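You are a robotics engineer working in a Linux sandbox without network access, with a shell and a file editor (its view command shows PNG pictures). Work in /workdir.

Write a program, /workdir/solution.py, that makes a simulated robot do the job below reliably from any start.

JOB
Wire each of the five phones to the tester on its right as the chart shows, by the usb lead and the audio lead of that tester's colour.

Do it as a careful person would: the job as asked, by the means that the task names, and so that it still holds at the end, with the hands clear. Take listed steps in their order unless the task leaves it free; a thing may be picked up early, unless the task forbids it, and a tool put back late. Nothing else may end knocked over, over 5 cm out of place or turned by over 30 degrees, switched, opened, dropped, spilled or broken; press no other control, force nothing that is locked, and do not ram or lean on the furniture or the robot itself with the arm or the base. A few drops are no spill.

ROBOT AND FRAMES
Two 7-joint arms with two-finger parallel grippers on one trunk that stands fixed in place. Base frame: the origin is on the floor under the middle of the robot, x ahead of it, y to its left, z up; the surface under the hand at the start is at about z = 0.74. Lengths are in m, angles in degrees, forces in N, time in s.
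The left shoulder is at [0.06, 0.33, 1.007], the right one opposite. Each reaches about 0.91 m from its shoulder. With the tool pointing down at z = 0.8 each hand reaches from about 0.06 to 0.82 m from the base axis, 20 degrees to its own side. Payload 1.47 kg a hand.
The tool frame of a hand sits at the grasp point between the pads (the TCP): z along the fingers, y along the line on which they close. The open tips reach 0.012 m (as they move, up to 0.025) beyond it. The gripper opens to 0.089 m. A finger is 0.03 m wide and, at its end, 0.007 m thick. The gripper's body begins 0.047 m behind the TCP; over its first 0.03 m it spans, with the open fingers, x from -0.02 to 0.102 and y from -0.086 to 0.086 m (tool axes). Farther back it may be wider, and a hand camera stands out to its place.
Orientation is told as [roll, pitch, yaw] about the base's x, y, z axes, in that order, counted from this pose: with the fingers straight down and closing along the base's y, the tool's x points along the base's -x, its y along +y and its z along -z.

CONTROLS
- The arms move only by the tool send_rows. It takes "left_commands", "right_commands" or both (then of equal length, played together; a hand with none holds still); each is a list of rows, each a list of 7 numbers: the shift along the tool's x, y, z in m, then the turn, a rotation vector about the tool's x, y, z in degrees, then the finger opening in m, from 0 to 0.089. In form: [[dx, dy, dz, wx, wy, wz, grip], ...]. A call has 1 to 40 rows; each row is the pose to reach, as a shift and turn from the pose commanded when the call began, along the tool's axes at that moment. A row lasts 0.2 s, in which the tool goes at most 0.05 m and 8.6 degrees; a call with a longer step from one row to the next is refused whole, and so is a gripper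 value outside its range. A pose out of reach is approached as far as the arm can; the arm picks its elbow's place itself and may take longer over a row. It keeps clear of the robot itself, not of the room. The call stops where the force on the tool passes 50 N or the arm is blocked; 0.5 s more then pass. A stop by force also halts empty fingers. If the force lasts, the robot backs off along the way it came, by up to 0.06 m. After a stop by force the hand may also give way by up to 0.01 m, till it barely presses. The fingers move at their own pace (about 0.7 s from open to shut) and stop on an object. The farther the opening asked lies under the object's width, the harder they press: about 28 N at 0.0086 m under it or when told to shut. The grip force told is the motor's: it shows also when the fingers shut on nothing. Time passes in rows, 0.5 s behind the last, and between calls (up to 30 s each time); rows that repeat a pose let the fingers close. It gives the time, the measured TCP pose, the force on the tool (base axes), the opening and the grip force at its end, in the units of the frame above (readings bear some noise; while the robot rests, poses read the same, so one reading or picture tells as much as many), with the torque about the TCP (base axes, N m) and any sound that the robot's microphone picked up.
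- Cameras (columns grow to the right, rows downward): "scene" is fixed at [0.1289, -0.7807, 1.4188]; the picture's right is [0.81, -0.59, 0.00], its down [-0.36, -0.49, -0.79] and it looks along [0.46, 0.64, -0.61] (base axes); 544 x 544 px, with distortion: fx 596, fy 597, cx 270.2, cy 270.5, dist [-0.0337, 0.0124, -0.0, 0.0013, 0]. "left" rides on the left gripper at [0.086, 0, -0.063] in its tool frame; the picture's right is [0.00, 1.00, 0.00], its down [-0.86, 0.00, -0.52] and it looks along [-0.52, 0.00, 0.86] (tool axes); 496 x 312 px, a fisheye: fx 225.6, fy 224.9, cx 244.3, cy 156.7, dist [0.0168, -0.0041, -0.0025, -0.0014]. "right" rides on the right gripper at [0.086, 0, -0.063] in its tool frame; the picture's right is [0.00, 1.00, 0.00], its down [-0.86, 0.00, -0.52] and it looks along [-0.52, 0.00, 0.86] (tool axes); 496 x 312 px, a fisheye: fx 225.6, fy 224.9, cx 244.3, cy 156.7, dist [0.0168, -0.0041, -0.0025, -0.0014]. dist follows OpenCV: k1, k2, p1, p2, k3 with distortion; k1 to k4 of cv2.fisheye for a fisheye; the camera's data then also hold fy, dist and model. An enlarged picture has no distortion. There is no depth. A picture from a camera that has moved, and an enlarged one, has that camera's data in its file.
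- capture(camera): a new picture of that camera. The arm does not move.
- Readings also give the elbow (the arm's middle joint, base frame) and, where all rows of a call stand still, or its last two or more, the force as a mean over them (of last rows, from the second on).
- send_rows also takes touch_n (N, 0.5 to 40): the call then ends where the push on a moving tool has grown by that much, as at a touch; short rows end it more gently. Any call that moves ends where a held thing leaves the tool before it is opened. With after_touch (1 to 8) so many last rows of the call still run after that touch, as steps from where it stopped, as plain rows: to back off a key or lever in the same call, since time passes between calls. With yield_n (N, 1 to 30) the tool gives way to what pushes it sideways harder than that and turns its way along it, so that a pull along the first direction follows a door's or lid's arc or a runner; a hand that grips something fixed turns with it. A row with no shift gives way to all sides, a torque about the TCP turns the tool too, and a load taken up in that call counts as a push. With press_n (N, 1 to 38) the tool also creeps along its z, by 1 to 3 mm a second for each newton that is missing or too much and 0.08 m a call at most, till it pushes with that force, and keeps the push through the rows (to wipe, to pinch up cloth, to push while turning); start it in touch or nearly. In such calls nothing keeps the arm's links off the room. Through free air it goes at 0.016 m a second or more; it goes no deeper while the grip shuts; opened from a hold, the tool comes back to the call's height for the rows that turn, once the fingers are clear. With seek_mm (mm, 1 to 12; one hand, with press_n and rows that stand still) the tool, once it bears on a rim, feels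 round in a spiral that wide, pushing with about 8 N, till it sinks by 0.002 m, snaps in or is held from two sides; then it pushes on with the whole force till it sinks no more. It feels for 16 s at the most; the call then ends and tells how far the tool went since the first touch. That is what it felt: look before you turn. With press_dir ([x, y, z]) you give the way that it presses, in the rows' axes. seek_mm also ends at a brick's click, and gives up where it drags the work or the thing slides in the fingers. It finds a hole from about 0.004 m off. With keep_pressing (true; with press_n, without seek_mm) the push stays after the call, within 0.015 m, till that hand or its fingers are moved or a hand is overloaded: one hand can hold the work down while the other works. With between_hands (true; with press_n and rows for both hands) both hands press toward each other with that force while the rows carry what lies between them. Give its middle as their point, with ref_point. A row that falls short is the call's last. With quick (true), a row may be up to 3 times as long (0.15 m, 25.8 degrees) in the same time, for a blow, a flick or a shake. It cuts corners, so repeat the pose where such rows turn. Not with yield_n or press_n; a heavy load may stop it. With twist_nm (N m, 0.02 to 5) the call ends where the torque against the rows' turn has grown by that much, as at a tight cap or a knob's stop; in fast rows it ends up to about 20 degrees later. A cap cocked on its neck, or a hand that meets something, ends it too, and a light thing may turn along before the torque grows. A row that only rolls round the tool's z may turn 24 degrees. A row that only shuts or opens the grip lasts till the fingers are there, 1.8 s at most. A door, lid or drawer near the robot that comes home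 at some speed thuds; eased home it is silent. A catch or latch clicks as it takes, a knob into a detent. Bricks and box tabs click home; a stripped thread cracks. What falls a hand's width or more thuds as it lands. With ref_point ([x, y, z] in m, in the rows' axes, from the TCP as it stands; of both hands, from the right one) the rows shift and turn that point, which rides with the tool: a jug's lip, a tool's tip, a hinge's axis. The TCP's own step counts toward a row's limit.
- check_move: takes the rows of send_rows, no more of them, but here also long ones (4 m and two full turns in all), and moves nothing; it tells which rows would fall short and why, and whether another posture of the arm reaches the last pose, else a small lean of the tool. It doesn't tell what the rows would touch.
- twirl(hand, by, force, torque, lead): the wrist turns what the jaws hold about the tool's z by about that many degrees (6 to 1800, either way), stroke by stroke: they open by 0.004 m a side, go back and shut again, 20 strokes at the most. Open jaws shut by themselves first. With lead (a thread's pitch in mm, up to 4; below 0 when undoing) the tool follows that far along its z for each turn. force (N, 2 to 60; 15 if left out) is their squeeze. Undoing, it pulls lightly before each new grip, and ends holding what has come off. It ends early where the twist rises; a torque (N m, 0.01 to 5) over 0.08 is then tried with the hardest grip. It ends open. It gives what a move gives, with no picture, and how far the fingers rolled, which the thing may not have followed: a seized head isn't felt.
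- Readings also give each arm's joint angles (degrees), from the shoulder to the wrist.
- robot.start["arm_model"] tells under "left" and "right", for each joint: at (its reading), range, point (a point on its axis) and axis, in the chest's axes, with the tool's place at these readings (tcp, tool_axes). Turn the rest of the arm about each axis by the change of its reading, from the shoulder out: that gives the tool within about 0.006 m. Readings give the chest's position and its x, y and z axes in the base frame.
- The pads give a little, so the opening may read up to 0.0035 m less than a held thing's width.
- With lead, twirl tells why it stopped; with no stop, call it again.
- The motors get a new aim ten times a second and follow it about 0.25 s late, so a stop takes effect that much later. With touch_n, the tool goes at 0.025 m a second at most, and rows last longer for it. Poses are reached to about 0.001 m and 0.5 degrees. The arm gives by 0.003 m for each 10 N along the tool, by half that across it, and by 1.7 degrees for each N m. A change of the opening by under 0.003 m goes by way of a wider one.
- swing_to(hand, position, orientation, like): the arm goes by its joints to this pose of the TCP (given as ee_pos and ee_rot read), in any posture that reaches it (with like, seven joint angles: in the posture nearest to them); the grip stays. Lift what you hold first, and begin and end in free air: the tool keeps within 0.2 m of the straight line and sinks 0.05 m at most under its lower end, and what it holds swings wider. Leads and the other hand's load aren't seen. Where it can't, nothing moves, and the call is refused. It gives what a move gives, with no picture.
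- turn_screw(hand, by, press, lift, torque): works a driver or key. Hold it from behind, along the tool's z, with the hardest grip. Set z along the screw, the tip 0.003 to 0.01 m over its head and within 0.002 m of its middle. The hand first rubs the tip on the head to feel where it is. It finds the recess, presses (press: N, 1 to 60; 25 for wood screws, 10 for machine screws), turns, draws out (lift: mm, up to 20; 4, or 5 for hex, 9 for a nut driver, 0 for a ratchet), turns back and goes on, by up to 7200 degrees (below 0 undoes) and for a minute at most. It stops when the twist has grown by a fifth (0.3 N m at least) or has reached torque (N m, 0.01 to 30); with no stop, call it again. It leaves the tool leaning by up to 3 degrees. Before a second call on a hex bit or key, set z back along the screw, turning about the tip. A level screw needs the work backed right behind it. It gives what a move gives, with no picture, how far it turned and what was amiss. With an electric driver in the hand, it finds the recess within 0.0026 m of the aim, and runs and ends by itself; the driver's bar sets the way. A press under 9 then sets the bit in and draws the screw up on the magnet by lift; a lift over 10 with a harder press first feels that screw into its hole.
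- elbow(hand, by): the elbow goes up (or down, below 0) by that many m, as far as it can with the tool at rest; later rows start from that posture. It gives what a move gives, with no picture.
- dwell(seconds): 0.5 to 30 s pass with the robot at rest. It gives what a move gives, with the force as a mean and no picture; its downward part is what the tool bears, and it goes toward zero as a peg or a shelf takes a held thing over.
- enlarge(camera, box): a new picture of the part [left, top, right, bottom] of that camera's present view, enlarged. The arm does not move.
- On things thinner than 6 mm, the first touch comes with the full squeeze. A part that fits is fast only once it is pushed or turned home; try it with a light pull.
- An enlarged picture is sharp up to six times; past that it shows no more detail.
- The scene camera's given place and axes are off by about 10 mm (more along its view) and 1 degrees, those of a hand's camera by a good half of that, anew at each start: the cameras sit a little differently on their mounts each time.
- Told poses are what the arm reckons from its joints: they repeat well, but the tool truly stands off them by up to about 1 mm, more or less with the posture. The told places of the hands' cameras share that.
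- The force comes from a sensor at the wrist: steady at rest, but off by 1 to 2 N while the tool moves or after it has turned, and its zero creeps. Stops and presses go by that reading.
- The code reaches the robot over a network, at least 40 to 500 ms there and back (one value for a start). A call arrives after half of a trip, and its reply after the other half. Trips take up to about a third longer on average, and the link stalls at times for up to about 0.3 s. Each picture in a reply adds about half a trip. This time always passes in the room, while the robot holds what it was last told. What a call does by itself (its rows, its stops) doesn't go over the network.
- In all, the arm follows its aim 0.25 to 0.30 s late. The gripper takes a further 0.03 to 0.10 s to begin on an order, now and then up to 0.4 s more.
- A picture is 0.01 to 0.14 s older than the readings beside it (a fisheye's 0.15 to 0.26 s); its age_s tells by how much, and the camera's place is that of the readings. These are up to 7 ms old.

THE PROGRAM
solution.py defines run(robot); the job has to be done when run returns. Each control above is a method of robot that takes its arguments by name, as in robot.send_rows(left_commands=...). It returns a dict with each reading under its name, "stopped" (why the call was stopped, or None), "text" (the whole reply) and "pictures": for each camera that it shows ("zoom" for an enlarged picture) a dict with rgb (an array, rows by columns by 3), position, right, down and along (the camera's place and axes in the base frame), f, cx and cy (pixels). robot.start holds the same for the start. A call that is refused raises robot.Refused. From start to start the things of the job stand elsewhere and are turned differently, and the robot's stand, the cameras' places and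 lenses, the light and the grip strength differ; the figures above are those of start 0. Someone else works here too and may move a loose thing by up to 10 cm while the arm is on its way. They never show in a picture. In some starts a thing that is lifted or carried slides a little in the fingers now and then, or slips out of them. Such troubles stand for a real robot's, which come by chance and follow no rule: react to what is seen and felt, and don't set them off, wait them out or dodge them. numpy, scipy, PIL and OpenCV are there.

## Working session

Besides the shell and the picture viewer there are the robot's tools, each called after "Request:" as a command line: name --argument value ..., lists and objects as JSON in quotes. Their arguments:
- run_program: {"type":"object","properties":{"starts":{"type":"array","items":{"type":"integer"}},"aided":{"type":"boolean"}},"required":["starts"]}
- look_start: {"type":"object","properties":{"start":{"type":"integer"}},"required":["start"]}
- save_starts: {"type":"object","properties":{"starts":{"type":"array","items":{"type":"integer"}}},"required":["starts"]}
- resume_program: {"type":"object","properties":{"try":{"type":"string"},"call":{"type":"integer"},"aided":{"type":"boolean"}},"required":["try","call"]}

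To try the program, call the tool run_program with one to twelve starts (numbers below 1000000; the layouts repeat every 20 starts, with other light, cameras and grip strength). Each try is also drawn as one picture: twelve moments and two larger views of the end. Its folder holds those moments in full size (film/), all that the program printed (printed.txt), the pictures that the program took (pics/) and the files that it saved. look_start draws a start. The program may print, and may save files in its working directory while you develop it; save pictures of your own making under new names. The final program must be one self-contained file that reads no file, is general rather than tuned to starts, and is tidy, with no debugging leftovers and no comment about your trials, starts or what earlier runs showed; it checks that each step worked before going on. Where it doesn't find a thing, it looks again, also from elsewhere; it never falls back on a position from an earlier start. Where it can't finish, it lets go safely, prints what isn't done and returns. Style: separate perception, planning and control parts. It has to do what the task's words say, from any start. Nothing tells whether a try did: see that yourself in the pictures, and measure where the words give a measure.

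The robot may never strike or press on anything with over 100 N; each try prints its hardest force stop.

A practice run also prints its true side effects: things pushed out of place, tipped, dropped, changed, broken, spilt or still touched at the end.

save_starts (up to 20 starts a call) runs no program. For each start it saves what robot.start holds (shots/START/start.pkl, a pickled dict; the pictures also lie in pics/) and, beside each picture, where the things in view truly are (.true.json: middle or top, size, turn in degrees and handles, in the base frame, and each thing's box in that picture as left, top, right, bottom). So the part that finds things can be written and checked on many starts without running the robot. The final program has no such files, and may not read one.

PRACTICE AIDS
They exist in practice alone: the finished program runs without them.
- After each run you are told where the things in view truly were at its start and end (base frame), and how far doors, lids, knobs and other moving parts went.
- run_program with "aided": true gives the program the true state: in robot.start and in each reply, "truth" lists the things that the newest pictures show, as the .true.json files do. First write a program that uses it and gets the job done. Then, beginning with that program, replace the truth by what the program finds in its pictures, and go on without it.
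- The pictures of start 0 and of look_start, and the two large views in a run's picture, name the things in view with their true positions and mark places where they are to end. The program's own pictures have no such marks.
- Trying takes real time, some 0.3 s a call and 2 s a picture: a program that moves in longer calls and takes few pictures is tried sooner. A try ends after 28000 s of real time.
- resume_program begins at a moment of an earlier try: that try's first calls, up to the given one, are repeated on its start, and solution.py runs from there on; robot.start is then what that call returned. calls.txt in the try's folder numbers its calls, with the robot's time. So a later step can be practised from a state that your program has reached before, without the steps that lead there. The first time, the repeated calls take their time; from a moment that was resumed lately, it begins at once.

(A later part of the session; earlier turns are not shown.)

View /workdir/tmp/a.png

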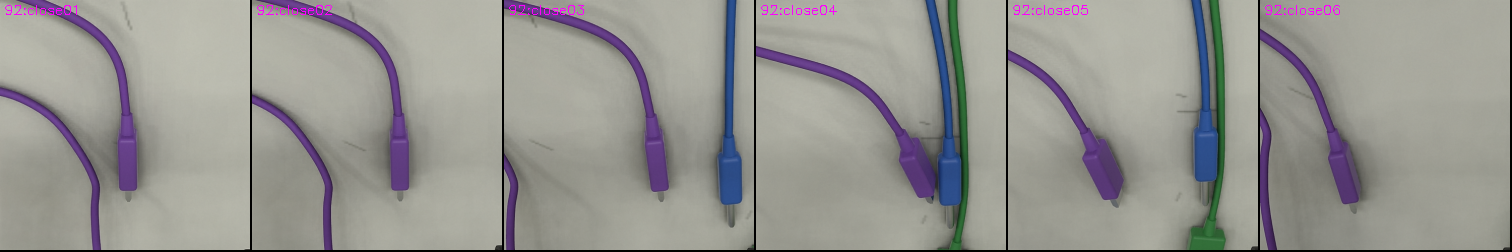

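```bash
cd /workdir && wc -l src/* && cat src/00_head.py && cat src/60_skills.py
```

```text
   150 src/00_head.py
   124 src/10_view.py
   126 src/20_rack.py
   331 src/30_leads.py
   602 src/40_plan.py
   182 src/50_control.py
   397 src/60_skills.py
  1912 total
"""Wires five phones to their testers with the usb and audio leads of each tester's colour.

Each lead is lifted by its bend, which frees it from the others, and laid down in front of its
station; then its plugs are picked up one by one and pushed home. The file has four parts:
the model of the things, perception, planning and control; run() at the end ties them together.

Lengths are in m and angles in radians. Once the rack of stations is found, all places are told
in its frame: the origin lies on the table under the middle of the sockets' face, the first axis
points into the sockets, the second to the left and the third up. A place on the table is a
complex number, ahead + 1j * left, so that multiplying by heading(angle) turns it.
"""
from collections import defaultdict
from dataclasses import dataclass, field, replace
from functools import cached_property, reduce
from itertools import combinations, product

import cv2
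import numpy as np
from scipy import ndimage
from scipy.optimize import least_squares
from scipy.spatial.transform import Rotation

# ======================================================================================
# Model: the robot and the things of the job
# ======================================================================================

MM = 0.001
DEG = np.pi / 180
UP = np.array([0.0, 0.0, 1.0])

SIDES = {"left": 1, "right": -1}
TOOL_DOWN = np.diag([-1.0, 1.0, -1.0])
FINGER_REACH = 0.026        # from the TCP to the tips of nearly shut fingers
FINGER_HALF_WIDTH = 0.015
FINGER_THICKNESS = 0.007
KNUCKLE_THICKNESS = 0.028   # of a finger at the height of the sockets
WIDE_OPEN = 0.089
NOMINAL_TABLE_Z = 0.74

PAINTS = {"red": (3, 0.68), "yellow": (48, 0.75), "green": (129, 0.52), "blue": (220, 0.66), "purple": (270, 0.54)}
COLOURS = list(PAINTS)      # each paint is told by its hue in degrees and its saturation

CABLE_LENGTH = 0.32
CABLE_RADIUS = 0.0015
RELIEF_LENGTH = 0.009       # of the sleeve between a plug's body and its cable
SLEEVE_RADIUS = 0.0028
BODY_HEIGHT = 0.0076
EDGE_RADIUS = 0.002         # of a plug's body


@dataclass(frozen=True)
class PlugShape:
    width: float
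    length: float
    pin_length: float
    mouth: tuple            # half the width and half the height of its socket's mouth
    held_length: float      # of its outline, as the hand's camera sees it lying level in the fingers
    seated_length: float    # by which its body stands out from the face when it is home


PLUGS = {
    "small": PlugShape(0.0122, 0.0225, 0.007, (0.00475, 0.00185), 0.0242, 0.0225),
    "wide": PlugShape(0.0158, 0.026, 0.009, (0.00655, 0.00285), 0.0285, 0.026),
    "audio": PlugShape(0.0095, 0.0225, 0.014, (0.0023, 0.0023), 0.0231, 0.0211),
}

# For each lead: the device, the kind of plug and the offset to the left of the station's middle.
WIRING = {
    "usb": (("phone", "small", 0.0323), ("tester", "wide", -0.0265)),
    "audio": (("phone", "audio", 0.0584), ("tester", "audio", -0.0584)),
}
SOCKET_HEIGHT = 0.0358
SOCKET_RIM = 0.0007
STATION_PITCH = 0.158
PLATE_FRONT = -0.009        # the rack's base plate stands out in front of the face
TABLE_FRONT, TABLE_HALF_WIDTH = -0.3, 0.43
TESTER_OFFSET, TESTER_WIDTH, TESTER_LENGTH, TESTER_TOP = -0.0425, 0.064, 0.115, 0.049


@dataclass(frozen=True)
class Socket:
    colour: str
    lead: str
    device: str
    kind: str
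    left: float

    @property
    def key(self):
        return self.colour, self.lead

    @property
    def point(self):
        return above(1j * self.left, SOCKET_HEIGHT)

    def __str__(self):
        return f"{self.colour} {self.lead} lead into the {self.device}"


def sockets_of(colours):
    """All sockets of a rack whose testers have these colours from left to right."""
    return [Socket(colour, lead, device, kind, ((len(colours) - 1) / 2 - index) * STATION_PITCH + offset)
            for index, colour in enumerate(colours)
            for lead, ends in WIRING.items() for device, kind, offset in ends]


@dataclass(frozen=True)
class Frame:
    """A level frame, given by its origin and yaw in the robot's base frame."""
    origin: np.ndarray
    yaw: float = 0.0

    def to_base(self, points):
        return self.origin + np.asarray(points, float) @ turn(yaw=self.yaw).T

    def from_base(self, points):
        return (np.asarray(points, float) - self.origin) @ turn(yaw=self.yaw)


def heading(angle):
    return np.exp(1j * np.asarray(angle))


def wrap(angle):
    return (angle + np.pi) % (2 * np.pi) - np.pi


def turn(roll=0.0, pitch=0.0, yaw=0.0):
    return Rotation.from_euler("xyz", [roll, pitch, yaw]).as_matrix()


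def lattice(aheads, lefts):
    """All places with one of these distances ahead and one of these to the left."""
    return (np.reshape(aheads, (-1, 1)) + 1j * np.asarray(lefts)).ravel()


def rectangle(back, front, half_width):
    """The corners of a rectangle that lies along the first axis."""
    return lattice([back, front], [-half_width, half_width])[[0, 1, 3, 2]]


def above(places, height):
    """The points at that height over places on the table."""
    return np.stack(np.broadcast_arrays(np.real(places), np.imag(places), height), axis=-1)


def under(point):
    return complex(point[0], point[1])


# ======================================================================================
# Control: the steps of the job
# ======================================================================================

TOUCH_FORCE, SNAG_FORCE, PUSH_FORCE = 4, 6, 16
PARTING_HEIGHT = BODY_HEIGHT + 2.5 * MM
READY_GAP = 0.046           # between the face and a plug that is being aimed
DEEPEST_SAG = 0.014         # of a cable that lies beyond the table's edge
STEEPEST_PITCH = -27 * DEG  # of a hand before a socket
SWING_ROWS = 4              # in which a hanging lead swings to and fro
ROUNDS = 130

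# For the pictures in which the rack is sought: ahead and aside of the robot, height, and pitch in degrees.
SEARCH_POSES = [(0.44, 0.25, 0.29, -10), (0.36, 0.16, 0.33, -20), (0.48, 0.32, 0.30, -10)]
# For the pictures that calibrate a hand's camera: station, distance, height, then yaw, pitch and roll in degrees.
CALIBRATION_POSES = [(1, 0.17, 0.17, 0, -10, 0), (1, 0.07, 0.07, -15, -5, 0), (1, 0.07, 0.07, 45, -5, 0),
                     (1, 0.07, 0.07, 0, -10, 18), (1, 0.07, 0.07, 0, -10, -18), (1, 0.07, 0.07, 0, -32, 0),
                     (2, 0.07, 0.06, 0, 0, 0), (1, 0.07, 0.06, 0, 0, 0)]
# For the pictures of the table: the left hand's place, height and pitch in degrees, and how far aside it looks.
SURVEY_POSES = [(-0.14 + 0.24j, 0.28, 15, (0.12, 0.37)), (-0.17 + 0.29j, 0.30, 10, (0.15, 0.46)),
                (-0.10 + 0.20j, 0.30, 20, (0.10, 0.40))]
# For the pictures of a wired station: the hand's offset from it, and how far a plug that is home may seem to stand out.
SEAT_CHECKS = [(-0.02, 1.2 * MM), (-0.04 + 0.03j, 1.6 * MM), (-0.03 - 0.02j, 2.2 * MM)]


class Worker:
    """Carries out the steps that the planner picks, and checks each of them."""

    def __init__(self, robot):
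        self.body = Body(robot)
        self.hands = list(self.body.hands.values())
        self.progress = self.arms = None

    # ---- Getting one's bearings

    def set_up(self):
        """Finds the rack and calibrates the hands' cameras on its sockets, from one place or another."""
        views = []
        for ahead, aside, height, pitch in SEARCH_POSES:
            for hand in self.hands:
                hand.use_frame(Frame(NOMINAL_TABLE_Z * UP), np.zeros(6))
                hand.opening = WIDE_OPEN
            self.rise({hand: pose_at(complex(ahead, hand.sign * aside), height, pitch=pitch * DEG) for hand in self.hands})
            views += [hand.look() for hand in self.hands]
            found = find_rack(views) or find_rack(views[-2:])
            log('rack', found)  #DBG
            if found and self.calibrate_on(*found):
                return
        raise Setback("the rack of stations is not to be seen")

    def calibrate_on(self, rack, colours):
        sockets, shots = sockets_of(colours), []
        for hand in self.hands:
            hand.use_frame(rack, hand.mount_error)
        for station, distance, height, *angles in CALIBRATION_POSES:
            yaw, pitch, roll = np.radians(angles)
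            middles = {hand: 1j * hand.sign * station * STATION_PITCH for hand in self.hands}
            self.body.travel({hand: pose_at(middle - distance * heading(hand.sign * yaw), height,
                                            hand.sign * yaw, pitch, hand.sign * roll) for hand, middle in middles.items()})
            shots += [(hand.side, hand.look_at(above(middle + np.array([-0.08j, 0.08j]), SOCKET_HEIGHT)).picture,
                       [socket for socket in sockets if abs(socket.left - middle.imag) < 0.07])
                      for hand, middle in middles.items()]
        fitted = calibrate(rack, shots)
        log('cal', fitted and [(f.origin, round(f.yaw / DEG, 2), e) for f, e in fitted.values()])  #DBG
        save('cal', (rack, shots, fitted))  #DBG
        if fitted:
            self.progress, self.arms = Progress(sockets), [Arm(side, fitted["left"][0]) for side in SIDES]
            for hand in self.hands:
                hand.use_frame(*fitted[hand.side])
        return bool(fitted)

    # ---- Looking and getting about

    def rise(self, goals):
        """Takes the hands to poses high over the table, where the arms can be put in order."""
        for hand in self.hands:
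            if hand.pose[2] > 0.24:
                hand.mend_posture()
        self.body.travel(goals)

    def approach(self, hand, goal):
        """Brings one empty hand to its work while the other gets out of its way."""
        other, = (other for other in self.hands if other is not hand)
        aside = pose_at(under(other.frame.from_base([0.42, other.sign * 0.44, 0])), 0.3, yaw=other.sign * 20 * DEG)
        if hand not in self.body.travel({hand: goal, other: aside}):
            raise Setback("the hand did not get to its place")

    def survey(self, variant):
        """Looks at the whole table from above, with both hands."""
        place, height, pitch, asides = SURVEY_POSES[variant % len(SURVEY_POSES)]
        for hand in self.hands:
            hand.opening = WIDE_OPEN if hand.pose[2] > 0.055 else hand.opening
        self.body.travel({hand: pose_at(complex(place.real, hand.sign * place.imag), height, pitch=pitch * DEG)
                          for hand in self.hands})
        views = [hand.look_at(above(lattice([-0.37, 0], [hand.sign * aside]), 0)) for hand in self.hands for aside in asides]
        for hand in self.hands:
            if hand.pose[2] > 0.24:
                hand.mend_posture()
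        half_width = max(asides) + 0.19
        save('survey', (views, set(self.progress.seated), half_width))  #DBG
        return Table(views, Grid(complex(-0.41, -half_width), complex(-0.004, half_width), 0.8 * MM))

    def look_closely(self, hand, pose, height, expected=()):
        """Hovers over a pose with open fingers and looks at what lies there."""
        place, yaw = under(pose), pose[5]
        hand.opening = 0.06
        self.approach(hand, raised(pose, HOVER_HEIGHT))
        view = hand.look_at(above(place + lattice([-0.05, 0.045], [-0.045, 0.045]) * heading(yaw), 0))
        low, high = place - 0.06 - 0.06j, place + 0.06 + 0.06j
        save('close', (view, low, high, height, set(self.progress.seated)))  #DBG
        return Table([view], Grid(low, complex(min(high.real, -0.004), high.imag), 0.4 * MM), height, expected)

    def check_seats(self, sockets):
        """Looks at these sockets from above, and again from elsewhere while one looks wrong;
        gives those in which a plug is seated."""
        seated = set(sockets)
        for colour in dict.fromkeys(socket.colour for socket in sockets):
            doubtful = [socket for socket in sockets if socket.colour == colour]
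            for offset, limit in SEAT_CHECKS:
                try:
                    doubtful = doubtful and self.check_station(doubtful, offset, limit)
                except Setback as e:
                    log('SETBACK seat', e)  #DBG
                    self.let_go()
            seated -= set(doubtful)
        return seated

    def check_station(self, sockets, offset, limit):
        """Gives those of the sockets whose plugs are missing or stand out; the latter are pushed on."""
        middle = 1j * np.mean([socket.left for socket in sockets])
        arm = max(self.arms, key=lambda arm: arm.outwards(middle))
        hand = self.body.hands[arm.side]
        self.approach(hand, pose_at(middle + offset, 0.13))
        view = hand.look_at(above(middle + lattice([-0.04], [-0.08, 0.08]), SOCKET_HEIGHT))
        save('seat', (view, sockets))  #DBG
        gaps = {socket: seat_gap(view, socket) for socket in sockets}
        log('gaps', sockets[0].colour, [(s.kind, g and round(g * 1e3, 1)) for s, g in gaps.items()])  #DBG
        for socket in (socket for socket, gap in gaps.items() if gap and gap > limit):
            self.press_home(arm, socket, gaps[socket])
        return [socket for socket, gap in gaps.items() if gap is None or gap > limit]

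    # ---- Taking and letting go

    def take(self, hand, grasp, depth=4 * MM):
        """Goes down round a thing, to the grasp's height or till the fingers feel the table, and shuts
        them; gives its width. Fingers that land on its edge try again, opened wider."""
        def sink():
            hand.go(grasp.pose(grasp.height or -depth), speed=0.01, smoothing=1, touch_n=TOUCH_FORCE)

        def is_above(height):
            return hand.measured_pose()[2] > grasp.pose(height)[2]

        if self.come_down(hand, grasp) if grasp.entry is None else self.part_cables(hand, grasp):
            sink()
        if is_above(4.5 * MM) and not is_above(0.015):
            hand.go(raised(hand.pose, hand.pose[2] + 4 * MM), smoothing=1)
            hand.grip(grasp.opening + 9 * MM)
            sink()
        if is_above(6.5 * MM):
            raise Setback("the fingers did not get down to the table")
        return hand.grip(0.0)

    def come_down(self, hand, grasp):
        """Brings open fingers down round a thing, to just over the table; tells whether they got there."""
        near, low = grasp.pose(0.02), grasp.pose(0.008)
        hand.opening = grasp.opening
        return self.body.play({hand: np.vstack([along_legs([hand.pose, raised(near, 0.05), near], speed=0.08),
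                                                along_legs([near, low], speed=0.04)])})

    def part_cables(self, hand, grasp):
        """Brings shut fingers down beside raised cables and over a plug, and opens them there, so that
        no cable gets between them; tells whether they got there."""
        beside = replace(grasp, place=grasp.entry).pose(PARTING_HEIGHT)
        hand.opening = 1 * MM
        if not hand.go(raised(beside, 0.05), speed=0.06, rest=1):
            return False
        if not hand.go(beside, speed=0.025, smoothing=1, touch_n=TOUCH_FORCE):
            hand.go(raised(hand.pose, hand.pose[2] + 2 * MM), smoothing=1)
        hand.go(raised(grasp.pose(0), hand.pose[2]), speed=0.025, smoothing=1, touch_n=TOUCH_FORCE)
        hand.grip(grasp.opening)
        return True

    def carry(self, hand, *waypoints):
        """Moves what a hand holds, gently enough that a snagged cable pulls no plug out."""
        width = hand.width
        if hand.pose[2] < 5 * MM:
            hand.go(raised(hand.pose, 7 * MM), speed=0.03, smoothing=1)
        if hand.width < 0.6 * width or not hand.go(*waypoints, speed=0.05, smoothing=1, rest=1, touch_n=SNAG_FORCE):
            raise Setback("the lead is caught or has slipped")
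        if hand.width < 0.6 * width:
            raise Setback("the lead has slipped")

    def put_down(self, hand):
        """Lowers to the table what a hand holds, opens the fingers and raises them."""
        if hand.width > 0.8 * MM and hand.pose[2] > 5 * MM:
            hand.go(raised(hand.pose, 2 * MM), touch_n=TOUCH_FORCE)
        self.release(hand)

    def release(self, hand):
        hand.grip(hand.width + 5 * MM, raised(hand.pose, max(hand.pose[2], HOVER_HEIGHT)))

    def let_go(self):
        """Ends whatever the hands were doing; what they hold is put down clear of the rack."""
        for hand in self.hands:
            if hand.opening == 0:
                if hand.pose[2] > 0.02 and hand.pose[0] > -0.06:
                    hand.go(advanced(hand.pose, -0.06 - hand.pose[0]), speed=0.04)
                self.put_down(hand)
            elif hand.pose[2] < 0.055:
                hand.go(raised(hand.pose, HOVER_HEIGHT))

    # ---- Moving a lead

    def move(self, step):
        hand, grasp = self.body.hands[step.arm.side], step.grasp
        table = self.look_closely(hand, grasp.pose(0), CABLE_RADIUS)
        shift = find_cable_again(table, step.end.socket.colour, step.piece)
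        log('move', short(step), 'grasp', cmm(grasp.place), round(grasp.yaw / DEG), 'open %.1f' % (grasp.opening * 1000), grasp.height, 'shift', shift is not None and cmm(shift), 'landing', cmm(step.landing))  #DBG
        if shift is None:
            raise Setback("the lead is no longer where it was")
        width = self.take(hand, replace(grasp, place=grasp.place + shift), depth=DEEPEST_SAG)
        if not 0.27 * step.width < width < step.width + 1.1 * MM:
            raise Setback("the fingers did not get just that lead")
        self.carry(hand, *step.way)
        if step.flight and not hand.go(*step.flight, speed=0.14, smoothing=SWING_ROWS):
            raise Setback("the lead has slipped")
        self.put_down(hand)

    # ---- Plugging in

    def plug_in(self, step):
        hand, socket = self.body.hands[step.arm.side], step.end.socket
        reach = self.take_plug(hand, step)
        ready = advanced(np.append(socket.point - reach, [0, hand.pose[4], 0]), -READY_GAP + 0.1 * hand.pose[4])
        self.carry(hand, raised(hand.pose, CARRY_HEIGHT), raised(ready, CARRY_HEIGHT), ready)
        home = self.aim(hand, socket, reach)
        snapped = home is not None and self.push_home(hand, socket, home)
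        if not snapped and hand.width > 6 * MM:
            hand.go(advanced(hand.pose, ready[0] - hand.pose[0]), speed=0.04)
            self.carry(hand, raised(hand.pose, CARRY_HEIGHT), pose_at(step.refuge - GRASP_BACK / 3, CARRY_HEIGHT, 0, hand.pose[4]))
            raise Setback("the plug did not go in")
        self.release(hand)
        if not snapped and not self.check_seats([socket]):
            raise Setback("the plug has slipped")

    def take_plug(self, hand, step):
        """Finds the plug again and takes it; gives the way from the finger tips to the front of its body."""
        plug, socket, record = step.end.plug, step.end.socket, self.progress.records[step.end.socket.key]
        pose = pose_at(plug.at(plug.length / 2 - GRASP_BACK), 0, *step.arm.way_to_hold(plug, socket))
        table = self.look_closely(hand, pose, BODY_HEIGHT / 2, [plug])
        alike = [seen for seen in table.plugs(plug.colour) if abs(seen.middle - plug.middle) < 0.015
                 or seen.unlikeness(socket.kind) < plug.unlikeness(socket.kind) + 2]
        log('close', short(step), 'was', cmm(plug.middle), round(plug.yaw / DEG), [(cmm(p.middle), round(p.yaw / DEG), '%.1fx%.1f m%.2f' % (p.length * 1e3, p.width * 1e3, p.misfit)) for p in table.plugs(plug.colour)])  #DBG
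        if not alike:
            raise Setback("the plug is no longer where it was")
        plug = min(alike, key=lambda seen: abs(seen.middle - plug.middle) / 0.01 + seen.unlikeness(socket.kind))
        hold, room = step.arm.way_to_hold(plug, socket), Room(table, self.progress.seated)
        grasp = hold and plug_grasp(plug, hold[0], room)[1]
        if not grasp:
            raise Setback("the plug cannot be taken as it lies")
        if len(record.setbacks) % 2 == 0:
            grasp = parting_grasp(plug, grasp, socket, room)
        grasp = replace(grasp, pitch=hold[1])
        log('grasp', 'open %.1f' % (grasp.opening * 1000), grasp.height, np.round(np.degrees(hold)), '' if grasp.entry is None else 'PART %.0f' % (1000 * ((grasp.entry - grasp.place) / heading(grasp.yaw)).imag))  #DBG
        width = self.take(hand, grasp)
        on_its_side = abs(width - BODY_HEIGHT) < 1.1 * MM
        if on_its_side and socket.kind != "audio":
            self.tip_over(hand, step.refuge, (-1) ** record.steps)
            raise Setback("the plug lay on its side")
        if not on_its_side and abs(width - PLUGS[socket.kind].width) > 1.1 * MM:
            raise Setback("the fingers did not get just the plug")
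        tips, height = hand.measured_pose(), PLUGS[socket.kind].width if on_its_side else BODY_HEIGHT
        if grasp.entry is not None:
            self.carry(hand, replace(grasp, place=grasp.entry).pose(7 * MM))
        return np.array([((plug.front - under(tips)) / heading(plug.yaw)).real, 0, height / 2 - tips[2]])

    def tip_over(self, hand, place, way):
        """Sets down a plug that is held on its side and strokes it flat, to the left or to the right."""
        self.carry(hand, raised(hand.pose, CARRY_HEIGHT), pose_at(place, CARRY_HEIGHT))
        self.put_down(hand)
        start, end = (pose_at(place + 1j * way * aside, BODY_HEIGHT + 1.2 * MM) for aside in (-0.016, 0.008))
        hand.grip(1 * MM, raised(start, 0.03))
        hand.go(start, end, speed=0.015, smoothing=1, touch_n=TOUCH_FORCE)

    def aim(self, hand, socket, reach):
        """Looks at a held plug and its socket; gives the pose at which it will be home and level,
        or None if it is not in the fingers as it should be."""
        pitch = hand.pose[4]
        hand.pose = hand.measured_pose()
        front = hand.pose[:3] + reach
        view = hand.look_at([*above(under(front) + lattice([-0.04], [-0.015, 0.015]), front[2]), socket.point + 0.014 * UP])
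        save('held', (view, None, socket, front))  #DBG
        held = find_held_plug(view, socket, front)
        if held is None:
            return None
        contrast, mouth = find_socket(view, socket, 3 * MM)
        log('held', 'reach', mm(reach), 'plug', mm(held[0] - front), 'droop %.1f' % (held[1] / DEG), 'mouth', contrast > LEAST_CONTRAST and mm(mouth - socket.point))  #DBG
        front, droop = held
        tilt = max(-droop, STEEPEST_PITCH - pitch) if abs(droop) > 2.5 * DEG else 0
        target = above(1j * (mouth[1] if contrast > LEAST_CONTRAST else socket.left), SOCKET_HEIGHT)
        return np.append(target - turn(pitch=tilt) @ (front - hand.pose[:3]), [0, pitch + tilt, 0])

    def push(self, hand, home, *lead_in):
        """Pushes on towards a pose and a little beyond; tells whether the plug snapped in."""
        start = [hand.pose, *lead_in]
        path = along_legs([start[-1], advanced(home, 7 * MM)], 0.01, smoothing=1)
        self.body.play({hand: np.vstack([along_legs(start, 0.025, smoothing=1), path]) if lead_in else path}, touch_n=PUSH_FORCE)
        log('push', self.body.heard("snap"), mm(hand.measured_pose() - home))  #DBG
        return self.body.heard("snap")

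    def seek(self, hand, home):
        """Feels round for the mouth with a plug that bears on the rim; tells whether it snapped in."""
        ahead = tool_frame(hand.pose)[1][0]
        self.body.play({hand: hand.pose[None]}, press_n=PUSH_FORCE, seek_mm=4, press_dir=ahead.tolist())
        hand.pose = hand.measured_pose()
        log('seek', self.body.heard("snap"), mm(hand.measured_pose() - home))  #DBG
        return self.body.heard("snap")

    def push_home(self, hand, socket, home):
        """Pushes the plug in; tells whether it snapped home. One that jams on its way is let go for a moment,
        so that its socket lines it up."""
        shape = PLUGS[socket.kind]
        entered = home[0] - 0.55 * shape.pin_length
        snapped = self.push(hand, home, advanced(home, -shape.pin_length - 5 * MM))
        if not snapped and hand.pose[0] < entered and hand.width > 6 * MM:
            snapped = self.seek(hand, home)
        for _ in range(2):
            if not snapped and hand.pose[0] > entered and hand.width > 6 * MM:
                hand.go(advanced(hand.measured_pose(), -1.5 * MM), smoothing=1)
                hand.grip(hand.width + 3 * MM, np.append(hand.pose[0] - 2 * MM, home[1:]))
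                snapped = hand.grip(0.0) > 6 * MM and self.push(hand, home)
        hand.go(hand.measured_pose(), smoothing=1)
        return snapped

    def press_home(self, arm, socket, gap):
        """Takes a plug that stands out of its socket and pushes it on. If it does not snap, it is drawn
        out, which frees a cable that may be pinched before it, and put in again."""
        hand, pitch = self.body.hands[arm.side], min(arm.pitches_at(socket), key=abs, default=0.0)
        home = pose_at(1j * socket.left - GRASP_BACK - 4 * MM, SOCKET_HEIGHT - 3 * MM, 0, pitch)
        hand.opening = PLUGS[socket.kind].width + 5 * MM
        self.approach(hand, raised(advanced(home, -gap), HOVER_HEIGHT))
        if hand.go(advanced(home, -gap), touch_n=TOUCH_FORCE) and hand.grip(0.0) > 6 * MM:
            if not self.push(hand, home):
                hand.go(advanced(home, -READY_GAP), speed=0.02, smoothing=1, rest=3)
                if not self.push_home(hand, socket, home):
                    raise Setback("the plug did not go in again")
            hand.go(hand.measured_pose(), smoothing=1)
        self.release(hand)

    # ---- The whole job

    def attempt(self, step):
        """Carries out a step; tells whether it worked."""
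        try:
            self.move(step) if isinstance(step, Move) else self.plug_in(step)
        except Setback as setback:
            log('SETBACK', short(step), setback)  #DBG
            self.let_go()
            return False
        return True

    def work(self):
        self.set_up()
        vain_looks = 0
        for _ in range(ROUNDS):
            step = Planner(self.survey(vain_looks), self.progress, self.arms).next_step()
            if step:
                worked = self.attempt(step)
                self.progress.note(step, worked)
            if self.body.pop_heard:
                self.body.pop_heard = False
                log('POP')  #DBG
                self.progress.seated = self.check_seats([socket for socket in self.progress.sockets if socket in self.progress.seated])
            vain_looks = 0 if step else vain_looks + 1
            if not self.progress.open_sockets or vain_looks == len(SURVEY_POSES):
                believed, self.progress.seated = self.progress.seated, self.check_seats(self.progress.sockets)
                if self.progress.seated == believed or not self.progress.open_sockets:
                    break
                vain_looks = 0

    def withdraw(self):
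        self.let_go()
        self.body.travel({hand: pose_at(under(hand.frame.from_base([0.42, hand.sign * 0.28, 0])), 0.3, hand.sign * 10 * DEG)
                          for hand in self.hands})


def run(robot):
    worker = Worker(robot)
    for part in (worker.work, worker.withdraw):
        try:
            part()
        except (Setback, robot.Refused) as trouble:
            print(f"Broke off: {trouble}.")
    if worker.progress is None:
        print("Not done: no lead is plugged in.")
    else:
        print("\n".join(f"Not done: {socket}." for socket in worker.progress.open_sockets) or "All plugs are seated.")
```

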